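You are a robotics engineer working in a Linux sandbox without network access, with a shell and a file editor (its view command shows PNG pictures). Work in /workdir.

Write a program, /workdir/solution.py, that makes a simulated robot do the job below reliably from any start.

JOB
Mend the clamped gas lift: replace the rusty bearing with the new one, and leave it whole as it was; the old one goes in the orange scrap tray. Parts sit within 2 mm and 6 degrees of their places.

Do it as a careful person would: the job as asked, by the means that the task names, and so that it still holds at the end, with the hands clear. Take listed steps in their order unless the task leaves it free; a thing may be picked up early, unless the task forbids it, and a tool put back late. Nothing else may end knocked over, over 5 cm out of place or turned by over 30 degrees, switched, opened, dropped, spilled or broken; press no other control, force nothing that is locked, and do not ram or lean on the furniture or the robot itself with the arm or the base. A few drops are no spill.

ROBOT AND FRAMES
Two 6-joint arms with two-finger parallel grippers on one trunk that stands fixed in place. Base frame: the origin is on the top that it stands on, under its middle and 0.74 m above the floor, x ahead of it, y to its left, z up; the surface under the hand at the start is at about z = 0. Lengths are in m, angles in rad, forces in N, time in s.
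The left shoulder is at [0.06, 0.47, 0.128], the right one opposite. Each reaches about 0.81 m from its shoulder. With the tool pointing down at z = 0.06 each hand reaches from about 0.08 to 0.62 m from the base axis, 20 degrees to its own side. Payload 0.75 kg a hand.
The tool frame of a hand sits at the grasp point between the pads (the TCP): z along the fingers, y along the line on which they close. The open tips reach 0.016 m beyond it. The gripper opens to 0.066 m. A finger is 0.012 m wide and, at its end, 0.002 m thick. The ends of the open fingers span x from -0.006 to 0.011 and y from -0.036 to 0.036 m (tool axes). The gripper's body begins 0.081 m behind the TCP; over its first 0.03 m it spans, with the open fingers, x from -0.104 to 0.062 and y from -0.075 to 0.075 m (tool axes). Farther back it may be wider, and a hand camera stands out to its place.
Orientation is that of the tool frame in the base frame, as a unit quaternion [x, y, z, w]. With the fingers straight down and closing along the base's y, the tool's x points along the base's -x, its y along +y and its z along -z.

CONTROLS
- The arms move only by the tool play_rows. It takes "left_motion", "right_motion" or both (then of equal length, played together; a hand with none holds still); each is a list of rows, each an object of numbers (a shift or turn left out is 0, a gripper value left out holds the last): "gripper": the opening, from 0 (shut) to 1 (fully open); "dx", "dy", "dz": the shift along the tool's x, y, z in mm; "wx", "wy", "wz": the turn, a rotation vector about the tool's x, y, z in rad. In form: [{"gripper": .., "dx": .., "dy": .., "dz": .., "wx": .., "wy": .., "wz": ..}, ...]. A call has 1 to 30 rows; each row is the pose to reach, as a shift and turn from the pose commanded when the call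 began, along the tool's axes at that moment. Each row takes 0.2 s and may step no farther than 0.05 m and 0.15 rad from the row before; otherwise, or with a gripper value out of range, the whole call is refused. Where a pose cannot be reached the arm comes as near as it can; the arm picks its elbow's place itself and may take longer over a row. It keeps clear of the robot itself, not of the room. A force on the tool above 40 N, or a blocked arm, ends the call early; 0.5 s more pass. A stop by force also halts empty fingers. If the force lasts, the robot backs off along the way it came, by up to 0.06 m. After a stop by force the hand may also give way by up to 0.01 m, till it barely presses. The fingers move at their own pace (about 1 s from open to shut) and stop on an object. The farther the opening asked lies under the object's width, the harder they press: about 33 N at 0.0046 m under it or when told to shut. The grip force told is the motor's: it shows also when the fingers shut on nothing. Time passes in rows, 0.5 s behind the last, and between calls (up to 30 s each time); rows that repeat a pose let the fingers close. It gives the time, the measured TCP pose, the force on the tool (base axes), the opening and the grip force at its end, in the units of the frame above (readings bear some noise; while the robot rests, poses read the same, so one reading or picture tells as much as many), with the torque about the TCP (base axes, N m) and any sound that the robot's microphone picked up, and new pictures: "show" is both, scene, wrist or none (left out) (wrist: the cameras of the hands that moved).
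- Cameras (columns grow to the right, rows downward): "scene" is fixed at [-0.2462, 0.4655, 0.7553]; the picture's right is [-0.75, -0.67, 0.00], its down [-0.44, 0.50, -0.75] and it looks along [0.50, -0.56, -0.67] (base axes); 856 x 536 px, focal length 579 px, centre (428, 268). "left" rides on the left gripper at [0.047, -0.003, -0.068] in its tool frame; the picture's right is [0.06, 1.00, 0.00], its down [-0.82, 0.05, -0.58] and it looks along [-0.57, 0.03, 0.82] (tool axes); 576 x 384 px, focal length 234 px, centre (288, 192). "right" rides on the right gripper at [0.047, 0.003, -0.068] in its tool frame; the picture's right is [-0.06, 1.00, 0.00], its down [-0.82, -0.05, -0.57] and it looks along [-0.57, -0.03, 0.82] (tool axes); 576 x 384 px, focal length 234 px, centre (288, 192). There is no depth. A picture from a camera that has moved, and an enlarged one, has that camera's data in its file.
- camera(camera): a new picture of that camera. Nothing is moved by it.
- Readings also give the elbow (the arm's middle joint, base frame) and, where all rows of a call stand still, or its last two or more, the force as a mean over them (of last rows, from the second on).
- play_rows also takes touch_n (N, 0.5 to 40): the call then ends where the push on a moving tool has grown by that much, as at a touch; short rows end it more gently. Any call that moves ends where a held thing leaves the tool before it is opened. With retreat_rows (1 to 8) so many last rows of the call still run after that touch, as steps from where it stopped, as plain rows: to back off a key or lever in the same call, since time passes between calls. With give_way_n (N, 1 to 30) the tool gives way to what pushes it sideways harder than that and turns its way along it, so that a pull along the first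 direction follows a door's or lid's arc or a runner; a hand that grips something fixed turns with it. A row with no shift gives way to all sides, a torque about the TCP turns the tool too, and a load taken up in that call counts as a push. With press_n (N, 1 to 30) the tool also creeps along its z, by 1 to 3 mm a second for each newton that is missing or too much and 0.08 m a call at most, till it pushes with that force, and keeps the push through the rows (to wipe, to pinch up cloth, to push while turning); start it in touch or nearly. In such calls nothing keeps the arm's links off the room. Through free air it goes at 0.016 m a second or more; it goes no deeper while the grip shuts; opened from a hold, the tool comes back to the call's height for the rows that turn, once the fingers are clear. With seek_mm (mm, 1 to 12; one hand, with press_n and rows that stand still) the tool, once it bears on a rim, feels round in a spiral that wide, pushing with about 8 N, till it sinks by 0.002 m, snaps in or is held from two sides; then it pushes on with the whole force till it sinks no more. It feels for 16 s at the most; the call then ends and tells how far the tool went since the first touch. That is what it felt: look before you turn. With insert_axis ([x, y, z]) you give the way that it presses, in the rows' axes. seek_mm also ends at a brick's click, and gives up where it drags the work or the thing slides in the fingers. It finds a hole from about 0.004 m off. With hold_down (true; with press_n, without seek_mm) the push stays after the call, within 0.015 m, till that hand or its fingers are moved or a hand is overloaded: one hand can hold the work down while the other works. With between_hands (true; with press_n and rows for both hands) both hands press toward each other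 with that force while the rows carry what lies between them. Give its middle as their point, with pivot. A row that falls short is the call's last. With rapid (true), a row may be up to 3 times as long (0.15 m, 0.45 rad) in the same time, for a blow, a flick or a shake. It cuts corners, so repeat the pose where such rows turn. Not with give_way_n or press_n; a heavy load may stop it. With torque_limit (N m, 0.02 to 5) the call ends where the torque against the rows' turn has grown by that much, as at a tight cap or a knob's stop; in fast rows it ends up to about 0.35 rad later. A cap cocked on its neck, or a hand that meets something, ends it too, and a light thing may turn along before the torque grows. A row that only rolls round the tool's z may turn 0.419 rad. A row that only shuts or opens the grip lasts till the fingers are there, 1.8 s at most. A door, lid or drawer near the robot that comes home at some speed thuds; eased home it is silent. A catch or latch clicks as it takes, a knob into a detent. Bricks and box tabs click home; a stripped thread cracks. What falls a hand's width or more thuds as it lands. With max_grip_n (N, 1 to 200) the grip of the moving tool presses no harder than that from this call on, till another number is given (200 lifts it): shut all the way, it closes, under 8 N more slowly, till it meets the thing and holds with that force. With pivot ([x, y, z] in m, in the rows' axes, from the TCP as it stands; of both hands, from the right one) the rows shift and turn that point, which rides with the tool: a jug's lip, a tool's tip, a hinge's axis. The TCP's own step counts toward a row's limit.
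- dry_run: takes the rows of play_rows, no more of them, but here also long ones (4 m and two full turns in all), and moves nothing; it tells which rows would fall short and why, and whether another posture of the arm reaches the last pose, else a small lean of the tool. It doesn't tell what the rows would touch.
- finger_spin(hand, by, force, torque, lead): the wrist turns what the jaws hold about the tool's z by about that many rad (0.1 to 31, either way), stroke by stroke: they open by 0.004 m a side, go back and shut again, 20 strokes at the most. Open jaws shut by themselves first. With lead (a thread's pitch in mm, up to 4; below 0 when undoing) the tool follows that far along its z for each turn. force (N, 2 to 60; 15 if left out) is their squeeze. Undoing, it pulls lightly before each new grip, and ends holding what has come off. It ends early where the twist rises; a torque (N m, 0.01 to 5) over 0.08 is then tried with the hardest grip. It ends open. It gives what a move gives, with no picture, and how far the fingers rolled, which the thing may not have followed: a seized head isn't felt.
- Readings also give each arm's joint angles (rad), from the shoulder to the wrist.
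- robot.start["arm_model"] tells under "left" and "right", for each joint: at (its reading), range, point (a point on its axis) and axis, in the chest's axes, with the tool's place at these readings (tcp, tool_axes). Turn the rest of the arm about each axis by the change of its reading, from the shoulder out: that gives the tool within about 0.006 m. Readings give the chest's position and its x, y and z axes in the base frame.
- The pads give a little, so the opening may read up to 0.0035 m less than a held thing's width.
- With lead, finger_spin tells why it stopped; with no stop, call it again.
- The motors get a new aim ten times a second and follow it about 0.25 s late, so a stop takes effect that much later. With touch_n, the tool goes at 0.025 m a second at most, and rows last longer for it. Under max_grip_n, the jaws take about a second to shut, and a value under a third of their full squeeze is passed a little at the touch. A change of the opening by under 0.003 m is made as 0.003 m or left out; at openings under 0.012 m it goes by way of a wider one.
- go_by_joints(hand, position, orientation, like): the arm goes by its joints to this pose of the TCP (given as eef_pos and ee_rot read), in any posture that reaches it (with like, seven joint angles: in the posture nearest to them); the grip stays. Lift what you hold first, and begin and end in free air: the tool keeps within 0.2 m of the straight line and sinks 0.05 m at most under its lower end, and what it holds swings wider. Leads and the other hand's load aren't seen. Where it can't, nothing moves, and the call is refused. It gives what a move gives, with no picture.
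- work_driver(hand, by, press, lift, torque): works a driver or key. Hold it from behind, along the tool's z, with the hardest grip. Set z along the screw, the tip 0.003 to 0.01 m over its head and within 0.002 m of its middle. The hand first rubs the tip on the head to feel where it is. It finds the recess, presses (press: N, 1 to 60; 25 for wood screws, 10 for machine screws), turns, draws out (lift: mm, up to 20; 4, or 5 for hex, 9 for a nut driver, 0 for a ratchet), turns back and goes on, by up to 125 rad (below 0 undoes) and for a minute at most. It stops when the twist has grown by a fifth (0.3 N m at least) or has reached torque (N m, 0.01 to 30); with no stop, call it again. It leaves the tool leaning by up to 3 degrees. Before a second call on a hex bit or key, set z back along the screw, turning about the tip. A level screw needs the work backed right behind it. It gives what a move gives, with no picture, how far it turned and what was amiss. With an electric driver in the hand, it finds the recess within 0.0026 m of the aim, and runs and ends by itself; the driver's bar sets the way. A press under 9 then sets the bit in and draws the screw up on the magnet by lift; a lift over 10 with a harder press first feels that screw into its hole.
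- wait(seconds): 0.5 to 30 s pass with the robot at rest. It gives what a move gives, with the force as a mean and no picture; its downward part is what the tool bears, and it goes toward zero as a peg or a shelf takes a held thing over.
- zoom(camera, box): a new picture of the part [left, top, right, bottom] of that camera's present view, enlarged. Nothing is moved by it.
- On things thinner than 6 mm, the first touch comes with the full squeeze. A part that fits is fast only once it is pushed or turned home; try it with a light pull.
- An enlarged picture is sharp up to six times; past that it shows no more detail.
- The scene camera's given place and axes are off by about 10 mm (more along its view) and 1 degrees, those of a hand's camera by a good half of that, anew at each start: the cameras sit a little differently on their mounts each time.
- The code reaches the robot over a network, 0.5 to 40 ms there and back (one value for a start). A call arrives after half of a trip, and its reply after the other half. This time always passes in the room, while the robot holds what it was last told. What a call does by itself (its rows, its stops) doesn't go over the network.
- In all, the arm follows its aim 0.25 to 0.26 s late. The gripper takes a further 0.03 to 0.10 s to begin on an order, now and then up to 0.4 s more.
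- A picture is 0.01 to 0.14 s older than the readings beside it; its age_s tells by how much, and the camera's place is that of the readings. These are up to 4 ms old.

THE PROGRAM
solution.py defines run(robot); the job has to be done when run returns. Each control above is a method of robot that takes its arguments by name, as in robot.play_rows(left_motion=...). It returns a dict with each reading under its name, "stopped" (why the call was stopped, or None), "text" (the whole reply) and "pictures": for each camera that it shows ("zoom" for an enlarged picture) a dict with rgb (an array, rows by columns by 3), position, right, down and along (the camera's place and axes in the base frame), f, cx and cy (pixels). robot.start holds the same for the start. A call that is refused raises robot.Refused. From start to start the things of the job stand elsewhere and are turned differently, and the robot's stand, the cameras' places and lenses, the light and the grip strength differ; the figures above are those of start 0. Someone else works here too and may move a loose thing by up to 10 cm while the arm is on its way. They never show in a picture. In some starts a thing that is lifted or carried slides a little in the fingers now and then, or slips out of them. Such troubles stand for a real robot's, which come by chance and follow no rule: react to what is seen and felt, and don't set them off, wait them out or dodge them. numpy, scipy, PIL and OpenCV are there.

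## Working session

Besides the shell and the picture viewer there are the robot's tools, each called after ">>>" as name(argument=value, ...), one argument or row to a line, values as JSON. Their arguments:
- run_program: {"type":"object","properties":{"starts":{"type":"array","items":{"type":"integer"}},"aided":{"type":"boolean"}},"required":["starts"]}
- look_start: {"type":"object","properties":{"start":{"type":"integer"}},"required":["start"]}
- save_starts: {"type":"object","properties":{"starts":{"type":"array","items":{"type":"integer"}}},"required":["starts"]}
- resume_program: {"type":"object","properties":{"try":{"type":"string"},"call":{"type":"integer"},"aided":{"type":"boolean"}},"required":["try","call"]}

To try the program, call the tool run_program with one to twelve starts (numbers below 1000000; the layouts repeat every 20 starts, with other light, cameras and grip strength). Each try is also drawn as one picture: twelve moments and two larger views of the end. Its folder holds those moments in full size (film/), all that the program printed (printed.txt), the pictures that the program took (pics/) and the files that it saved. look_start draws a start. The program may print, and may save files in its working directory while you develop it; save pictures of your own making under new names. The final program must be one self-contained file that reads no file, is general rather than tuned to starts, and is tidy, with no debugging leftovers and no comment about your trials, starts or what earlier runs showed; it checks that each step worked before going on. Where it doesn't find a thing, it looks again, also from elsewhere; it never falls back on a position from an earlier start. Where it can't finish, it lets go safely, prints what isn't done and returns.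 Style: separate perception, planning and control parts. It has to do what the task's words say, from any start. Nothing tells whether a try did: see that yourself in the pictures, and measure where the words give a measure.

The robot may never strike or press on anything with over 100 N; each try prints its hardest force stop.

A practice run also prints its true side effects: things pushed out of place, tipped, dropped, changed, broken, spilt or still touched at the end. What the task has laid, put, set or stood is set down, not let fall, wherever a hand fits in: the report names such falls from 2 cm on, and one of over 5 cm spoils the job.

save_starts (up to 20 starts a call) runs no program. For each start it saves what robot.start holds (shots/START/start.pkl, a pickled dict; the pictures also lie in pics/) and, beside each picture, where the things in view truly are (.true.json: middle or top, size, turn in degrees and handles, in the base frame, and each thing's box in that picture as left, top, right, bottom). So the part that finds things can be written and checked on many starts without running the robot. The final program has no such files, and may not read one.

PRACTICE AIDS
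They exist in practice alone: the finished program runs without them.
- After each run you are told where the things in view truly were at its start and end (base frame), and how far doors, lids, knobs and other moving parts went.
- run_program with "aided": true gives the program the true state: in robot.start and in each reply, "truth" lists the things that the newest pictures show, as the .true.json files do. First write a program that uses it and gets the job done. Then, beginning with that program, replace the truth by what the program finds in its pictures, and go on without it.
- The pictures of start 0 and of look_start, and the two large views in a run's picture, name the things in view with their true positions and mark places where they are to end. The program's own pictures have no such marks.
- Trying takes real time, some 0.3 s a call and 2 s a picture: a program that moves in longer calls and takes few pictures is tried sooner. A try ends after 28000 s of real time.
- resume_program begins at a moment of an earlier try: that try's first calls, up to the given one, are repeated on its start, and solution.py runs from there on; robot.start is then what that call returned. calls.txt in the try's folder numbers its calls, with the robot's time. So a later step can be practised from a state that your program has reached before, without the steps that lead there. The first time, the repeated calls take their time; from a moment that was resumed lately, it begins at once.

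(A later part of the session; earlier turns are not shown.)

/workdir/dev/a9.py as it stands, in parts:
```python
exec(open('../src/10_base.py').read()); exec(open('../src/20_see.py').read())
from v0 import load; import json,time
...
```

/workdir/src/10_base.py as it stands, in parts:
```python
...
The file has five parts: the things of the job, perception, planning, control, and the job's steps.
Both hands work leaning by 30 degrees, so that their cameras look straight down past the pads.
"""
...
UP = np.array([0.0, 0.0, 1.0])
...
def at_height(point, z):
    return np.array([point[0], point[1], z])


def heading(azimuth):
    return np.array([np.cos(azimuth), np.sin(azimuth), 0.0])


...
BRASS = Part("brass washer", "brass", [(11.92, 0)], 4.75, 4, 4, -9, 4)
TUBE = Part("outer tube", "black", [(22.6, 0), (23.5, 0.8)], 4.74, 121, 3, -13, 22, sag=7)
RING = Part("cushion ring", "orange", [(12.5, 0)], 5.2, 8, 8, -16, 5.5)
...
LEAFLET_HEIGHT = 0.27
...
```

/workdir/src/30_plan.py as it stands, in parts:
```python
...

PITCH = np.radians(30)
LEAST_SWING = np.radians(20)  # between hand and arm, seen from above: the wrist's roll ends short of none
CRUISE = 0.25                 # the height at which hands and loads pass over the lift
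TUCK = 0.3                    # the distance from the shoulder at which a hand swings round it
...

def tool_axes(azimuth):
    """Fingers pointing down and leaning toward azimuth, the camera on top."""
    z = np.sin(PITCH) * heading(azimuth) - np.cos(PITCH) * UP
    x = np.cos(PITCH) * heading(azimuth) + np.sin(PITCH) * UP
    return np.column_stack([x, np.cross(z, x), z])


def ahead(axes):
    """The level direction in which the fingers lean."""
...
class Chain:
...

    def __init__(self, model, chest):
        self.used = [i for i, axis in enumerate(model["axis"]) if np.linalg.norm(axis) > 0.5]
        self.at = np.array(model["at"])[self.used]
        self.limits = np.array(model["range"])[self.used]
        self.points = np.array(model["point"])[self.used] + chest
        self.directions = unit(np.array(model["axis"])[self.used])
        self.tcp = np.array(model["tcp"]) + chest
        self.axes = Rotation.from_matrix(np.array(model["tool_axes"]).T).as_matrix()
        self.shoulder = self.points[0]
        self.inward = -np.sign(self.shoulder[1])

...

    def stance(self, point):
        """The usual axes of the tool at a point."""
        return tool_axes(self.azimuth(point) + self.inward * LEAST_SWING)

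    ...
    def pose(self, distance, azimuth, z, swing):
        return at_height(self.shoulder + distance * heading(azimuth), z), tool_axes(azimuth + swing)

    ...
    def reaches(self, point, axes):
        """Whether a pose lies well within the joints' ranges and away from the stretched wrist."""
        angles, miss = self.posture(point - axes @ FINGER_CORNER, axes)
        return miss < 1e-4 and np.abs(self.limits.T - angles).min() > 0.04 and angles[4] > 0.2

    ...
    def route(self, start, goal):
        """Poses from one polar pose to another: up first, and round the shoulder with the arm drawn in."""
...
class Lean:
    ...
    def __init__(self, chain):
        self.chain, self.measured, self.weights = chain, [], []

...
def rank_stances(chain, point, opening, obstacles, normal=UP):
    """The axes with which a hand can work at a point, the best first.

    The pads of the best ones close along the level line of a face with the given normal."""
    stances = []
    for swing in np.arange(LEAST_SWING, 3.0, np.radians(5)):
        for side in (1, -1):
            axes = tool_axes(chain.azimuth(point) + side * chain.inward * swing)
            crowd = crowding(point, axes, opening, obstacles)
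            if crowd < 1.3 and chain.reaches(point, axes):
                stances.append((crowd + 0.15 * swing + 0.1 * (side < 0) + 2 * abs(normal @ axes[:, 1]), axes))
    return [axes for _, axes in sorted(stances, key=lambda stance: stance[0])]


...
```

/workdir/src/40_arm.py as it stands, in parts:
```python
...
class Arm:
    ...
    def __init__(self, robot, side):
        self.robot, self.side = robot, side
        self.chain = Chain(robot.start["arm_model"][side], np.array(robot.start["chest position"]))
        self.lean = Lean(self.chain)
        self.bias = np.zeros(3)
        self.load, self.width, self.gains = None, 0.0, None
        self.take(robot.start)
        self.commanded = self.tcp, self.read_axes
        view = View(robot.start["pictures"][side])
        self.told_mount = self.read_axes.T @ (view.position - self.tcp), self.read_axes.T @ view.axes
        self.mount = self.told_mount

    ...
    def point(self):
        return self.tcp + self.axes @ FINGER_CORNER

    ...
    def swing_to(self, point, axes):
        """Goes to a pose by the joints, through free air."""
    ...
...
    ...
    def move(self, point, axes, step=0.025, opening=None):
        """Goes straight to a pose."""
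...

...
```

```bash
        self.tcp = view.position - self.read_axes @ self.told_mount[0]
        view.position, view.axes = self.tcp + self.axes @ self.mount[0], self.axes @ self.mount[1]
        return view

    def box(self, middle, half):
        told = self.robot.start["pictures"][self.side]
        local = (self.axes.T @ (middle - self.tcp) - self.mount[0]) @ self.mount[1]
        size = np.array(told["rgb"].shape[1::-1], float)
        reach = size / 2 * np.clip(2 * told["f"] * half / local[2] / size[1], 1 / 6, 1)
        pixel = np.clip(np.array([told["cx"], told["cy"]]) + told["f"] * local[:2] / local[2], reach, size - reach)
        return np.concatenate([pixel - reach, pixel + reach]).tolist()

    def calibrate(self):
        """Measures the camera's colour cast on the table, and its place on the hand against the fingers."""
        self.gains = self.look().balance()
        view = self.look(self.point, 0.042)
        fingers = find_fingers(view, self.tcp, self.axes, self.opening)
        if fingers.share > 0.6:
            self.mount = fingers.axes.T @ (view.position - fingers.place), fingers.axes.T @ view.axes
        return fingers.share > 0.6

    def level(self, up, point):
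        """Learns that what seems to be the direction up is upright; gives where a point seen just now then is."""
        change = turn(np.cross(up, UP))
        self.lean.learn(self.angles, change @ self.lean.skew(self.angles))
        return self.tcp + change @ (point - self.tcp)

    def rows(self, poses):
        tcp, axes = self.commanded
        return [dict(zip(("dx", "dy", "dz", "wx", "wy", "wz"),
                         np.concatenate([axes.T @ (p - tcp) / MM, turn_of(axes.T @ a)]).tolist())) for p, a in poses]

    def play(self, poses, opening=None, **options):
        """Sends poses of the TCP as rows."""
        rows = self.rows(poses)
        if opening is not None:
            rows = [dict(row, gripper=float(np.clip(opening / FULL_OPENING, 0, 1))) for row in rows]
        reply = self.robot.play_rows(**{self.side + "_motion": rows}, **options)
        self.take(reply)
        self.commanded = poses[-1]
        trouble = reply["stopped"] or next((name for name in reply if "out of reach" in name), None)
        if trouble:
            self.swing_to(self.point, self.axes)
            raise Mishap(trouble)
        if self.load and self.opening < self.width - 8 * MM:
            raise Mishap("it has left the fingers")

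    def command(self, point, axes, angles, friction=0.0):
        """The pose to ask for, so that the soft joints come to a pose; and their angles there."""
        tcp, read_axes = point - axes @ FINGER_CORNER, self.lean.skew(angles).T @ axes
        goal, _ = self.chain.inverse(tcp, read_axes, angles)
        sag, drag = self.chain.slack(goal)
        lead = self.chain.forward(goal)[2] @ (sag + drag * np.clip((goal - angles) * friction, -1, 1))
        weight = self.load.sag * UP if self.load else 0
        return (tcp + self.bias + weight + lead[:3], turn(lead[3:]) @ read_axes), goal

    def swing_to(self, point, axes):
        """Goes to a pose by the joints, through free air."""
        (tcp, read_axes), angles = self.command(point, axes, self.chain.posture(point, axes)[0])
        like = np.zeros(7)
        like[self.chain.used] = angles
        self.take(self.robot.go_by_joints(hand=self.side, position=tcp.tolist(), like=like.tolist(),
                                          orientation=Rotation.from_matrix(read_axes).as_quat().tolist()))
        self.commanded = tcp, read_axes

    def follow(self, path, opening=None):
        """Goes through poses, leading each joint by its friction while it moves."""
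        angles, _ = self.chain.inverse(self.tcp, self.read_axes, self.angles)
        poses = [self.commanded]
        for point, axes in path:
            pose, angles = self.command(point, axes, angles, len(path) / 0.0012)
            poses += self.steps(poses[-1], pose)
        poses += [poses[-1], self.command(*path[-1], angles)[0]]
        for first in range(1, len(poses), 30):
            self.play(poses[first:first + 30], opening)

    @staticmethod
    def steps(start, end, shift=0.045, angle=0.14):
        """Poses that lead from one pose to another in steps no longer than shift and angle."""
        rotation = turn_of(end[1] @ start[1].T)
        count = int(max(np.linalg.norm(end[0] - start[0]) / shift, np.linalg.norm(rotation) / angle)) + 1
        return [(start[0] + (end[0] - start[0]) * k, turn(rotation * k) @ start[1])
                for k in np.arange(1, count + 1) / count]

    def move(self, point, axes, step=0.025, opening=None):
        """Goes straight to a pose."""
        self.follow(self.steps((self.point, self.axes), (point, axes), step, 0.1), opening)

    def settle(self, point, axes, level=0.5 * MM, height=0.8 * MM, step=0.015, opening=None):
        """Goes to a pose and corrects until it is within level and height of it."""
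        for _ in range(7):
            self.move(point, axes, step, opening)
            miss = point - self.point
            self.bias += np.clip(0.7 * miss - 0.4 * np.clip(miss, -1.5 * MM, 1.5 * MM), -3 * MM, 3 * MM)
            self.bias = np.clip(self.bias, -12 * MM, 12 * MM)
            if np.hypot(*miss[:2]) < level and abs(miss[2]) < height:
                break
        if np.linalg.norm(miss) > max(4 * MM, 2 * height):
            raise Mishap("the hand doesn't get to its place")

    def sink(self, point, axes, stride):
        """Goes down to a point, stride by stride; tells whether it got there without being held up."""
        for z in np.append(np.arange(self.point[2] - stride, point[2] + MM, -stride), point[2]):
            self.move(at_height(point, z), axes, step=max(stride / 5, 1.5 * MM))
            if self.point[2] - z > 4.5 * MM:
                return False
        return True

    def can_reach(self, point, axes):
        """Whether the robot lets the hand go to a pose, and a little beyond it."""
        pose, _ = self.command(point - 8 * MM * UP, axes, self.chain.posture(point, axes)[0])
        text = self.robot.dry_run(**{self.side + "_motion": self.rows([pose])})["text"]
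        return "fall short" not in text or (self.must_flip(point, axes) and "another posture" in text)

    def must_flip(self, point, axes):
        return self.chain.swing(point, axes) * self.chain.swing(self.point, self.axes) < 0

    def travel(self, point, axes, opening=None):
        """Goes to the cruising height over a point."""
        height = CRUISE + (max(self.load.height - self.load.hold - 0.02, 0) if self.load else 0)
        goal = self.chain.polar(at_height(point, height), axes)
        if self.must_flip(point, axes):
            start = self.chain.polar(self.point, self.axes)
            aloft = np.array([TUCK, start[1], max(height, LEAFLET_HEIGHT + 0.04), start[3]])
            self.follow(self.chain.route(start, aloft))
            self.swing_to(*self.chain.pose(*aloft[:3], goal[3]))
        self.follow(self.chain.route(self.chain.polar(self.point, self.axes), goal), opening)

    def rest_pose(self, z=CRUISE):
        return self.chain.pose(TUCK, 0, z, self.chain.inward * LEAST_SWING)

    def grip(self, part):
        self.play([self.commanded] * 2, 0)
        self.load, self.width = part, self.opening

    def release(self, opening):
        """Stops pushing and opens the fingers where they are."""
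        self.load = None
        self.play([self.commanded] * 2, opening)
        self.move(self.point, self.axes)


E
cat > src/50_job.py <<'E'
# ---------------------------------------------------------------------------------------------------------
# The job
# ---------------------------------------------------------------------------------------------------------

STACK = (CAP, BRASS, TUBE, RING, STEEL)  # what has to come off the rod before the bearing, from the top


def opening_for(part):
    return 2 * part.radius + 9 * MM


class Job:
    def __init__(self, robot):
        self.robot = robot
        self.right, self.left = Arm(robot, "right"), Arm(robot, "left")
        self.tips = {}     # the rod's tip, as each arm has it
        self.places = {}   # the tops of the parts that are off the rod
        self.berths = {}   # where the parts wait
        self.board = self.tray = None
        self.leaflet = np.zeros((0, 3))

    # Finding the fixed things

    def overviews(self, arm):
        """Wide views: from the scene camera, then from a hand on its way round its shoulder."""
        yield View(self.robot.start["pictures"]["scene"])
        yield View(self.robot.camera(camera="scene")["pictures"]["scene"])
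        for azimuth in (0.7, 1.1, 0.3):
            arm.travel(*arm.chain.pose(TUCK, arm.chain.inward * azimuth, CRUISE, arm.chain.inward * LEAST_SWING))
            yield arm.look()

    def spot(self, arm, find, name):
        for view in self.overviews(arm):
            sighting = find(view)
            if sighting:
                return sighting
        raise Failure(f"the {name} can't be found")

    def wake(self, arm):
        """Turns a hand into its working posture at its own side, and calibrates its camera."""
        point, axes = arm.rest_pose(LEAFLET_HEIGHT + 0.07)
        arm.swing_to(point, axes)
        for z in (0.12, 0.18, 0.08):
            arm.move(at_height(point, z), axes, opening=FULL_OPENING)
            if arm.calibrate():
                return
        raise Failure(f"the {arm.side} camera doesn't show the fingers")

    def level_on_board(self, axes):
        """Levels the right hand, just over the board, against the board's face."""
        arm = self.right
        yaw = turn_of(self.board.axes)[2]
        for _ in range(3):
            arm.move(self.board.place + 0.08 * UP, axes, opening=FULL_OPENING)
            board = find_rectangle(arm.look(), self.board.place, BOARD_SIZE, 0.025, yaw + np.radians(range(-8, 9, 2)))
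            if board.share < 0.7:
                return False
            self.board = board._replace(place=arm.level(board.axes[:, 2], board.place))
            if board.axes[2, 2] > np.cos(np.radians(1)):
                return True
        return False

    def measure_board(self):
        arm = self.right
        self.board = self.spot(arm, find_board, "peg board")
        for _ in range(3):
            arm.travel(self.board.place, arm.chain.stance(self.board.place))
            self.board = find_board(arm.look(), self.board.place, 0.2) or self.board
            axes = self.stance(arm, self.board.place + 0.08 * UP, FULL_OPENING)
            arm.travel(self.board.place, axes)
            if self.level_on_board(axes):
                return
        raise Failure("the peg board can't be measured")

    def measure_lift(self, arm, part, tip):
        """Finds the rod's tip near tip, with a part uppermost on the rod, and levels the hand against the lift."""
        rims, over = (CAP.rims, CAP.seat) if part is CAP else (ROD_RIMS, 0)
        axes = arm.chain.stance(tip)
        arm.travel(tip, axes, FULL_OPENING)
        for _ in range(5):
            patch = find_patch(arm.look(tip, 0.08), part.paint, tip + part.seat * UP, 0.08, np.pi * part.radius ** 2)
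            if patch:
                off, tip = apart(patch.place, tip), at_height(patch.place, tip[2])
            if patch and off < 6 * MM:
                top = find_round(arm.look(tip, 0.02), tip + over * UP, rims, 5 * MM, 12 * MM)
                foot = tip - (ROD_HEIGHT - PLATE_HEIGHT) * UP
                plate = find_rectangle(arm.look(foot, 0.11), foot, PLATE_SIZE, 0.035, np.radians(range(0, 180, 3)))
                if top.share > 0.6 and plate.share > 0.35:
                    up = unit(top.place - plate.place)
                    tip = self.tips[arm] = arm.level(up, top.place) - over * UP
                    if up[2] > np.cos(np.radians(1)):
                        return
            arm.move(tip + 0.06 * UP, axes)
        raise Failure(f"the {arm.side} hand can't measure the lift")

    def survey(self):
        arm = self.right
        self.wake(self.left)
        self.left.travel(*self.left.rest_pose())
        self.wake(arm)
        tip = self.tips[arm] = self.spot(arm, find_lift, "lift").place
        self.measure_board()
        arm.travel(self.board.place, arm.chain.stance(self.board.place))
        views = [arm.look()]
        self.places[NEW] = self.board.place + NEW.height * UP
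        for azimuth in (0.3, -0.3):
            arm.travel(*arm.chain.pose(TUCK, azimuth, CRUISE, LEAST_SWING))
            views.append(arm.look())
        self.measure_lift(arm, CAP, tip)
        grid, bare, paper = map_table(views + [arm.look()], arm.chain.shoulder + [0.3, 0.3, 0], 0.45, 5 * MM)
        self.leaflet = grid[::4, ::4][paper[::4, ::4]]
        self.berths = plan_berths(arm.chain, grid, bare, (TUBE, CAP, BRASS, RING, STEEL, NEW))

    def obstacles(self, but=None):
        """What stands on the table, as upright cylinders: x, y, radius and top."""
        tip = self.tips[self.right]
        rows = [(*tip[:2], 0.03, ROD_HEIGHT + CAP.seat), (*tip[:2], 0.065, 0.04)]
        rows += [(*peg[:2], radius * MM, self.board.place[2] + top * MM) for radius, top in ((7, 12), (3, 20))
                 for peg in self.board.place + PEGS @ self.board.axes.T]
        rows += [(*top[:2], part.radius, top[2]) for part, top in self.places.items() if part is not but]
        rows += [(*point[:2], 0.01, LEAFLET_HEIGHT) for point in self.leaflet]
        return np.array(rows)

    def stance(self, arm, point, opening, part=None, normal=UP):
        """The axes with which a hand best works at a point."""
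        for axes in rank_stances(arm.chain, point, opening, self.obstacles(part), normal):
            if arm.can_reach(point, axes):
                return axes
        raise Mishap("no hand fits there")

    # Finding the parts

    def sight(self, arm, part, guess, search, depth, turns=UPRIGHT):
        """A part's top near guess, or None."""
        view = arm.look(guess, part.radius + search + 3 * MM)
        on_rod = not arm.load and apart(guess, self.tips[arm]) < 5 * MM
        seen = find_round(view, guess, part.rims if on_rod else part.edges, search, depth, turns)
        return seen if seen.share > 0.5 and paint_share(view, part, seen) > 0.35 else None

    def search(self, arm, part):
        """Finds a part that is off the rod: where it was last, else round about."""
        last = self.places[part]
        for shift, swing in ((0, 0), (-0.1, 0), (0.05, 0.3), (0.05, -0.3)):
            distance, azimuth = arm.chain.polar(last, arm.axes)[:2]
            arm.travel(*arm.chain.pose(max(distance + shift, TUCK - 0.05), azimuth + swing, CRUISE,
                                       arm.chain.inward * LEAST_SWING), FULL_OPENING)
            for guess in spot_part(arm.look(), part, last, 0.25, 4):
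                seen = self.sight(arm, part, guess, 5 * MM, 20 * MM, LEANING)
                if seen:
                    self.places[part] = seen.place
                    return seen
        raise Failure(f"the {part.name} can't be found")

    def check_grip(self, arm):
        """Where the held part's top is from the pads' corners, in the tool frame."""
        part = arm.load
        seen = self.sight(arm, part, arm.point + part.hold * UP, 5 * MM, 5 * MM)
        if seen is None:
            raise Mishap("it doesn't sit squarely in the fingers")
        return arm.axes.T @ (seen.place - arm.point)

    # Handling the parts

    def grasp(self, arm, part, top, axes, flush, turns=UPRIGHT):
        """Takes hold of a part from above; flush says that the pads go down to what it lies on."""
        arm.settle(top + 0.015 * UP, axes, 2 * MM, 3 * MM, 0.025, opening_for(part))
        seen = self.sight(arm, part, top, 6 * MM, 5 * MM, turns)
        if seen is None:
            raise Mishap("it isn't where it was")
        goal = seen.place - min(part.hold, part.height if flush else 1) * UP - 0.7 * MM * ahead(axes)
        if flush:
            arm.settle(goal + 3 * MM * UP, axes, 0.7 * MM, 1.5 * MM)
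            arm.move(goal - 2.5 * MM * UP, axes, 2 * MM)
        else:
            arm.settle(goal, axes, 0.7 * MM, step=5 * MM)
        arm.grip(part)
        if not -6 * MM < arm.opening - 2 * part.radius < 2 * MM:
            arm.release(opening_for(part))
            raise Mishap("the fingers missed it")
        return goal

    def take_off(self, arm, part):
        """Draws a part off the rod."""
        tip = self.tips[arm]
        axes = arm.chain.stance(tip)
        arm.travel(tip, axes)
        goal = self.grasp(arm, part, tip + part.seat * UP, axes, part is BRASS)
        arm.move(goal + (part.height - part.seat + 0.01) * UP, axes, 8 * MM if part is TUBE else 4 * MM)
        self.check_grip(arm)

    def pick_up(self, arm, part):
        """Picks up a part that lies loose; tells whether it lay flat."""
        seen = self.search(arm, part)
        flat = seen.axes[2, 2] > np.cos(np.radians(18))
        axes = self.stance(arm, seen.place - part.hold * UP, opening_for(part), part, UP if flat else seen.axes[:, 2])
        arm.travel(seen.place, axes)
        if part is NEW and apart(seen.place, self.board.place) < 0.1:
            self.level_on_board(axes)
        arm.move(seen.place + 0.06 * UP, axes)
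        seen = self.sight(arm, part, seen.place, 0.02, 0.012, UPRIGHT if flat else LEANING)
        if seen is None:
            raise Mishap("it isn't where it was")
        goal = self.grasp(arm, part, seen.place, axes, part.hold >= part.height, UPRIGHT if flat else LEANING)
        arm.move(goal + 0.025 * UP, axes, 5 * MM)
        return flat

    def set_down(self, arm, spot, axes):
        """Lowers the held part until the surface near spot bears it, and lets go."""
        part = arm.load
        goal = spot + max(part.height - part.hold, 0) * UP
        arm.settle(goal + 0.012 * UP, axes, 3 * MM, 2 * MM, 0.025)
        if arm.sink(goal - 0.025 * UP, axes, 4 * MM):
            raise Mishap("nothing bears it there")
        top = arm.point + min(part.hold, part.height) * UP
        arm.release(opening_for(part))
        arm.move(top + 0.03 * UP, axes, 0.01)
        seen = self.sight(arm, part, top, 8 * MM, 10 * MM)
        self.places[part] = seen.place if seen else top

    def lay_aside(self, arm, part):
        spot = at_height(self.berths[part], self.board.place[2] - BOARD_HEIGHT)
        axes = self.stance(arm, spot + part.height * UP, opening_for(part), part)
        arm.travel(spot, axes)
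        self.set_down(arm, spot, axes)

    def scrap(self, arm, part):
        """Lays the held part in the tray."""
        self.tray = self.spot(arm, find_tray, "scrap tray")
        back = self.tray.place - 0.13 * heading(arm.chain.azimuth(self.tray.place))
        arm.travel(back, arm.chain.stance(back))
        self.tray = find_tray(arm.look(), self.tray.place, 0.22) or self.tray
        spot = at_height(self.tray.place, self.tips[arm][2] - ROD_HEIGHT + TRAY_FLOOR)
        axes = self.stance(arm, spot, opening_for(part), part)
        arm.travel(spot, axes)
        self.set_down(arm, spot, axes)

    def thread(self, arm, part):
        """Puts the held part on the rod."""
        tip = self.tips[arm]
        axes = arm.chain.stance(tip)
        arm.travel(tip, axes)
        held = axes @ self.check_grip(arm)
        arm.settle(tip + (part.height + 8 * MM) * UP - held, axes, MM, 2 * MM)
        if part.mouth < part.height - 5 * MM and not arm.sink(tip + (part.mouth + 8 * MM) * UP - held, axes, 15 * MM):
            raise Mishap("it doesn't go over the cylinder")
        for _ in range(4):
            arm.settle(tip + (part.mouth + 3 * MM) * UP - held, axes, 0.4 * MM, 1.2 * MM, 3 * MM)
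            held = axes @ self.check_grip(arm)
            arm.sink(tip + (part.seat - 2 * MM) * UP - held, axes, 10 * MM)
            if arm.point[2] + held[2] < tip[2] + part.mouth - 4 * MM:
                break
        else:
            raise Mishap("it doesn't go on the rod")
        if part is CAP:
            self.press(arm, tip + part.seat * UP - held, axes)
        arm.release(opening_for(part))
        arm.move(tip + (max(part.seat, 0) + 0.015) * UP, axes, 8 * MM)
        self.places.pop(part)
        seen = self.sight(arm, part, tip + part.seat * UP, 3 * MM, 5 * MM)
        if seen is None or abs(seen.place[2] - tip[2] - part.seat) > 2 * MM:
            raise Failure(f"the {part.name} doesn't sit in its place")

    def press(self, arm, goal, axes):
        arm.move(goal - 0.025 * UP, axes, 3 * MM)
        arm.move(goal, axes, 5 * MM)

    def run(self):
        right, left = self.right, self.left
        self.survey()
        for part in STACK:
            self.take_off(right, part)
            self.lay_aside(right, part)
        right.travel(*right.rest_pose())
        self.measure_lift(left, RUSTY, self.tips[right])
        self.take_off(left, RUSTY)
        self.scrap(left, RUSTY)
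        left.travel(*left.rest_pose())
        for part in (NEW,) + STACK[::-1]:
            while not self.pick_up(right, part):
                self.lay_aside(right, part)
            self.thread(right, part)
        right.travel(*right.rest_pose())


def run(robot):
    Job(robot).run()
E
cat > dev/dbg.py <<'E'


# ===== debugging hooks =====
import json, time, traceback
from PIL import Image
np.set_printoptions(precision=3,suppress=True,linewidth=200)
N=[0]; LAST={}; DEPTH=[0]; STEP=['']
def mm(v): return (np.asarray(v)*1e3).round(1)
def say(*a): print('%6.1f #%d'%(LAST.get('t',0),LAST.get('n',0)),' '*DEPTH[0],*a)
def keep(name,view,point=np.zeros(3)):
    N[0]+=1; n=f'{N[0]:03d}_{name}'
    Image.fromarray(view.rgb.astype('u1')).save(n+'.png',compress_level=1)
    json.dump(dict(position=view.position.tolist(),right=view.axes[:,0].tolist(),down=view.axes[:,1].tolist(),along=view.axes[:,2].tolist(),f=view.focal,cx=view.middle[0],cy=view.middle[1],point=point.tolist(),gains=view.gains.tolist()),open(n+'.json','w'))
def show(x):
    if isinstance(x,Sighting): return f'<{mm(x.place)} tilt {np.degrees(np.arccos(min(1,x.axes[2,2]))):.1f} sh {x.share:.2f}>'
    if isinstance(x,Part): return x.name
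    if isinstance(x,Arm): return x.side
    if isinstance(x,np.ndarray): return str(mm(x)) if x.shape==(3,) else ('az%.0f'%np.degrees(np.arctan2(*ahead(x)[1::-1])) if x.shape==(3,3) else (str(mm(x).tolist()) if x.ndim==2 and x.shape[1]==3 and len(x)<6 else ''))
    if isinstance(x,(bool,np.bool_)) or x is None: return str(x)
    if isinstance(x,float): return '%.3f'%x
    return ''
def trace(owner,name,enter=False,args=True):
    fn=owner[name] if isinstance(owner,dict) else getattr(owner,name)
    def w(*a,**k):
        s=' '.join(filter(None,map(show,a))) if args else ''
        if enter:
            say(name.upper(),s); DEPTH[0]+=1; old=STEP[0]; STEP[0]=name+''.join('_'+x.name.split()[0] for x in a if isinstance(x,Part))
        try: r=fn(*a,**k)
        finally:
            if enter: DEPTH[0]-=1; STEP[0]=old
        if not enter or r is not None: say(name,'' if enter else s,'->',show(r))
        return r
    if isinstance(owner,dict): owner[name]=w
    else: setattr(owner,name,w)
for n in 'find_round find_rectangle find_patch find_lift paint_share spot_part find_fingers'.split(): trace(globals(),n,args=n=='find_round')
for n in [n for n in vars(Job) if not n.startswith('_') and n not in('obstacles','overviews','sight','stance','run','check_grip')]: trace(Job,n,True)
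trace(Job,'stance'); trace(Job,'check_grip')
_look=Arm.look
def look(s,*a):
    v=_look(s,*a); keep(STEP[0],v,s.point); say(f'pic {N[0]} at',mm(s.point)); return v
Arm.look=look
_settle=Arm.settle
def settle(s,p,*a,**k):
    n=LAST['n']
    try: _settle(s,p,*a,**k)
    finally: say('settle',LAST['n']-n,'miss',mm(p-s.point),'bias',mm(s.bias))
Arm.settle=settle
_sink=Arm.sink
def sink(s,p,*a,**k):
    r=_sink(s,p,*a,**k); say('sink',r,'off',mm(s.point-p),'at',mm(s.point),'F',LAST.get(s.side+'_ft_force')); return r
Arm.sink=sink
_grip=Arm.grip
def grip(s,*a,**k):
    _grip(s,*a,**k); say('grip',mm(s.opening),LAST[s.side+'_grip_force'],'at',mm(s.point))
Arm.grip=grip
_level=Arm.level
def level(s,*a):
    b=np.degrees(turn_of(s.lean.skew(s.angles))); r=_level(s,*a); say('level',b,'->',np.degrees(turn_of(s.lean.skew(s.angles)))); return r
Arm.level=level
class Spy:
    def __init__(s,r): s.r=r; s.start=r.start; s.Refused=r.Refused; s.seen={}
    def __getattr__(s,name):
        def call(**k):
            r=getattr(s.r,name)(**k); n=LAST.get('n',0)+1
            LAST.update({a:b for a,b in r.items() if a not in('pictures','truth')}); LAST['n']=n
            odd={a:b for a,b in r.items() if (a=='stopped' and b) or 'sound' in a or 'reach' in a or 'heard' in a}
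            if odd and name!='dry_run': say('!!',name,odd)
            for t in r.get('truth',None) or []:
                if 'centre' in t:
                    key=(t['name'],); sig=(*t['centre'],t['tilt']); old=s.seen.setdefault(key,[])
                    if sig not in old[-2:]: old.append(sig); say('      T',t['name'],t['centre'],'tilt',t['tilt'])
            return r
        return call
_run=run
def run(robot):
    try: _run(Spy(robot))
    except Exception: print(traceback.format_exc()[-1500:])
    say('END cpu',round(time.process_time()))
E
cat > mk.sh <<'E'
#!/bin/bash
cd /workdir
if [ "$1" = final ]; then cat src/[1-5]*.py > solution.py; else cat src/[1-5]*.py dev/dbg.py ${1:+dev/$1.py} > solution.py; fi
python3 -m py_compile solution.py; python3 -m pyflakes solution.py 2>/dev/null
E
./mk.sh; cd dev; cat > a16.py <<'E'
from off import *
import pickle
s=pickle.load(open('/workdir/shots/0/start.pkl','rb'))
for side in('right','left'):
    c=Chain(s['arm_model'][side],np.array(s['chest position'])); print(side,c.inward,c.directions[0])
    for p in ([.25,.05,.19],[.3,-.1,.19],[.3,-.1,.27],[.25,.05,.33],[.229,-.306,.008],[.55,-.47,.1],[.55,-.47,.33],[.36,-.47,.34],[.36,.47,.34],[.12,.15,.005]):
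        p=np.array(p); o=[]
        for sw in (20,-20,60,-60,120,-120,165):
            R=tool_axes(c.azimuth(p)+np.radians(sw)); q,m=c.posture(p-R@FINGER_CORNER,R); o.append('%d:%s'%(sw,'ok' if c.reaches(p,R) else 'NO')); assert abs(c.swing(p,R)-np.radians(sw))<1e-6
        R=c.stance(p); print(p,o,c.posture(p-R@FINGER_CORNER,R))
E
python3 a16.py
```

```text
right 1.0 [0. 0. 1.]
[0.25 0.05 0.19] ['20:ok', '-20:ok', '60:ok', '-60:ok', '120:NO', '-120:NO', '165:NO'] (array([1.14, 0.35, 1.26, 0.24, 1.06, 2.65]), 4.95539526283899e-07)
[ 0.3  -0.1   0.19] ['20:ok', '-20:ok', '60:ok', '-60:ok', '120:ok', '-120:ok', '165:NO'] (array([ 0.89, -0.03,  1.77,  0.27,  0.94,  2.58]), 4.075592779461321e-08)
[ 0.3  -0.1   0.27] ['20:ok', '-20:ok', '60:ok', '-60:ok', '120:NO', '-120:NO', '165:NO'] (array([ 0.89, -0.04,  1.52,  0.24,  1.2 ,  2.66]), 3.8371535520495946e-07)
[0.25 0.05 0.33] ['20:ok', '-20:ok', '60:NO', '-60:NO', '120:NO', '-120:NO', '165:NO'] (array([1.14, 0.56, 0.42, 0.21, 1.68, 2.79]), 7.469944813678143e-08)
[ 0.23 -0.31  0.01] ['20:ok', '-20:ok', '60:ok', '-60:ok', '120:ok', '-120:ok', '165:ok'] (array([ 0.52, -0.35,  2.81,  0.91,  0.37,  1.73]), 1.653696596252932e-06)
[ 0.55 -0.47  0.1 ] ['20:ok', '-20:ok', '60:ok', '-60:ok', '120:ok', '-120:ok', '165:NO'] (array([-0.09,  0.21,  1.78,  0.34,  0.7 ,  2.49]), 1.2200892464999656e-06)
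[ 0.55 -0.47  0.33] ['20:ok', '-20:ok', '60:ok', '-60:ok', '120:NO', '-120:NO', '165:NO'] (array([-0.09,  0.19,  1.02,  0.22,  1.46,  2.73]), 7.208120892854099e-07)
[ 0.36 -0.47  0.34] ['20:ok', '-20:ok', '60:ok', '-60:ok', '120:NO', '-120:NO', '165:NO'] (array([-0.17, -0.44,  1.66,  0.25,  1.47,  2.65]), 1.9295582602219394e-08)
[0.36 0.47 0.34] ['20:NO', '-20:NO', '60:NO', '-60:NO', '120:NO', '-120:NO', '165:NO'] (array([1.23, 1.01, 0.03, 0.13, 1.54, 2.82]), 0.3602525238003361)
[0.12 0.15 0.01] ['20:ok', '-20:ok', '60:ok', '-60:ok', '120:NO', '-120:NO', '165:NO'] (array([1.41, 0.75, 1.2 , 0.31, 0.72, 2.54]), 2.3060031425902783e-08)
left -1.0 [ 0.  0. -1.]
[0.25 0.05 0.19] ['20:ok', '-20:ok', '60:ok', '-60:ok', '120:ok', '-120:ok', '165:NO'] (array([1.05, 0.03, 1.7 , 0.27, 0.95, 2.59]), 1.7958606217570516e-08)
[ 0.3  -0.1   0.19] ['20:ok', '-20:ok', '60:NO', '-60:NO', '120:NO', '-120:NO', '165:NO'] (array([1.1 , 0.63, 0.79, 0.22, 1.24, 2.7 ]), 2.644349923566502e-07)
[ 0.3  -0.1   0.27] ['20:NO', '-20:NO', '60:NO', '-60:NO', '120:NO', '-120:NO', '165:NO'] (array([1.1 , 0.89, 0.03, 0.2 , 1.73, 2.81]), 0.013624060964644143)
[0.25 0.05 0.33] ['20:ok', '-20:ok', '60:ok', '-60:ok', '120:NO', '-120:NO', '165:NO'] (array([1.05, 0.07, 1.17, 0.22, 1.42, 2.71]), 2.3679111460132072e-07)
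[ 0.23 -0.31  0.01] ['20:NO', '-20:NO', '60:NO', '-60:NO', '120:NO', '-120:NO', '165:NO'] (array([1.31, 1.22, 0.17, 0.18, 1.15, 2.73]), 0.09627912556115535)
[ 0.55 -0.47  0.1 ] ['20:NO', '-20:NO', '60:NO', '-60:NO', '120:NO', '-120:NO', '165:NO'] (array([1.06, 1.22, 0.03, 0.13, 1.31, 2.81]), 0.36118341730675424)
[ 0.55 -0.47  0.33] ['20:NO', '-20:NO', '60:NO', '-60:NO', '120:NO', '-120:NO', '165:NO'] (array([1.06, 1.04, 0.03, 0.13, 1.51, 2.83]), 0.4223350624531322)
[ 0.36 -0.47  0.34] ['20:NO', '-20:NO', '60:NO', '-60:NO', '120:NO', '-120:NO', '165:NO'] (array([1.23, 1.01, 0.03, 0.13, 1.54, 2.82]), 0.36013991330717826)
[0.36 0.47 0.34] ['20:ok', '-20:ok', '60:ok', '-60:ok', '120:NO', '-120:NO', '165:NO'] (array([-0.17, -0.44,  1.66,  0.25,  1.47,  2.65]), 1.9412446722939707e-08)
[0.12 0.15 0.01] ['20:ok', '-20:ok', '60:ok', '-60:ok', '120:ok', '-120:ok', '165:ok'] (array([ 1.23, -0.04,  2.52,  0.91,  0.31,  1.81]), 1.8627960901681377e-09)
```

```bash
cd /workdir; python3 - <<'E'
import re
def sub(f,a,b,n=1):
    s=open(f).read(); assert s.count(a)>=1,(f,a); open(f,'w').write(s.replace(a,b))
P='src/30_plan.py'; A='src/40_arm.py'; J='src/50_job.py'; B='src/10_base.py'
sub(P,'PITCH = np.radians(30)\n','PITCHES = {"right": np.radians(30), "left": np.radians(40)}  # the left hand has farther to reach\n')
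sub(P,'''def tool_axes(azimuth):
    """Fingers pointing down and leaning toward azimuth, the camera on top."""
    z = np.sin(PITCH) * heading(azimuth) - np.cos(PITCH) * UP
    x = np.cos(PITCH) * heading(azimuth) + np.sin(PITCH) * UP
    return np.column_stack([x, np.cross(z, x), z])


''','')
sub(P,'def __init__(self, model, chest):\n','def __init__(self, model, chest, pitch):\n        self.pitch = pitch\n')
sub(P,'''    def stance(self, point):
        """The usual axes of the tool at a point."""
        return tool_axes(''','''    def tool_axes(self, azimuth):
        """Fingers pointing down and leaning toward azimuth, the camera on top."""
        z = np.sin(self.pitch) * heading(azimuth) - np.cos(self.pitch) * UP
        x = np.cos(self.pitch) * heading(azimuth) + np.sin(self.pitch) * UP
        return np.column_stack([x, np.cross(z, x), z])

    def stance(self, point):
        """The usual axes of the tool at a point."""
        return self.tool_axes(''')
sub(P,'z), tool_axes(azimuth + swing)','z), self.tool_axes(azimuth + swing)')
sub(P,'axes = tool_axes(chain.azimuth','axes = chain.tool_axes(chain.azimuth')
sub(P,'np.arange(LEAST_SWING, 3.0,','np.arange(LEAST_SWING, 2.1,')
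sub(P,'chain.reaches(point, axes):','chain.reaches(point, axes) and chain.reaches(at_height(point, CRUISE), axes):')
sub(A,'np.array(robot.start["chest position"]))','np.array(robot.start["chest position"]), PITCHES[side])')
sub(A,'''            aloft = np.array([TUCK, start[1], max(height, LEAFLET_HEIGHT + 0.04), start[3]])
            self.follow(self.chain.route(start, aloft))
            self.swing_to(*self.chain.pose(*aloft[:3], goal[3]))
''','''            aloft = np.array([TUCK, start[1], height, np.sign(start[3]) * LEAST_SWING])
            self.follow(self.chain.route(start, aloft))
            self.swing_to(*self.chain.pose(*aloft[:3], -aloft[3]))
''')
sub(B,'121, 3, -13, 22, sag=7','121, 3, -13, 48, sag=7')
sub(B,'Both hands work leaning by 30 degrees, so that their cameras look straight down past the pads.','Both hands work leaning forward, so that their cameras look straight down past the pads.')
sub(J,'arm.move(tip + 0.06 * UP, axes)','arm.move(tip + (part.seat + 0.06) * UP, axes)')
E
./mk.sh
```

```text
(no output)
```

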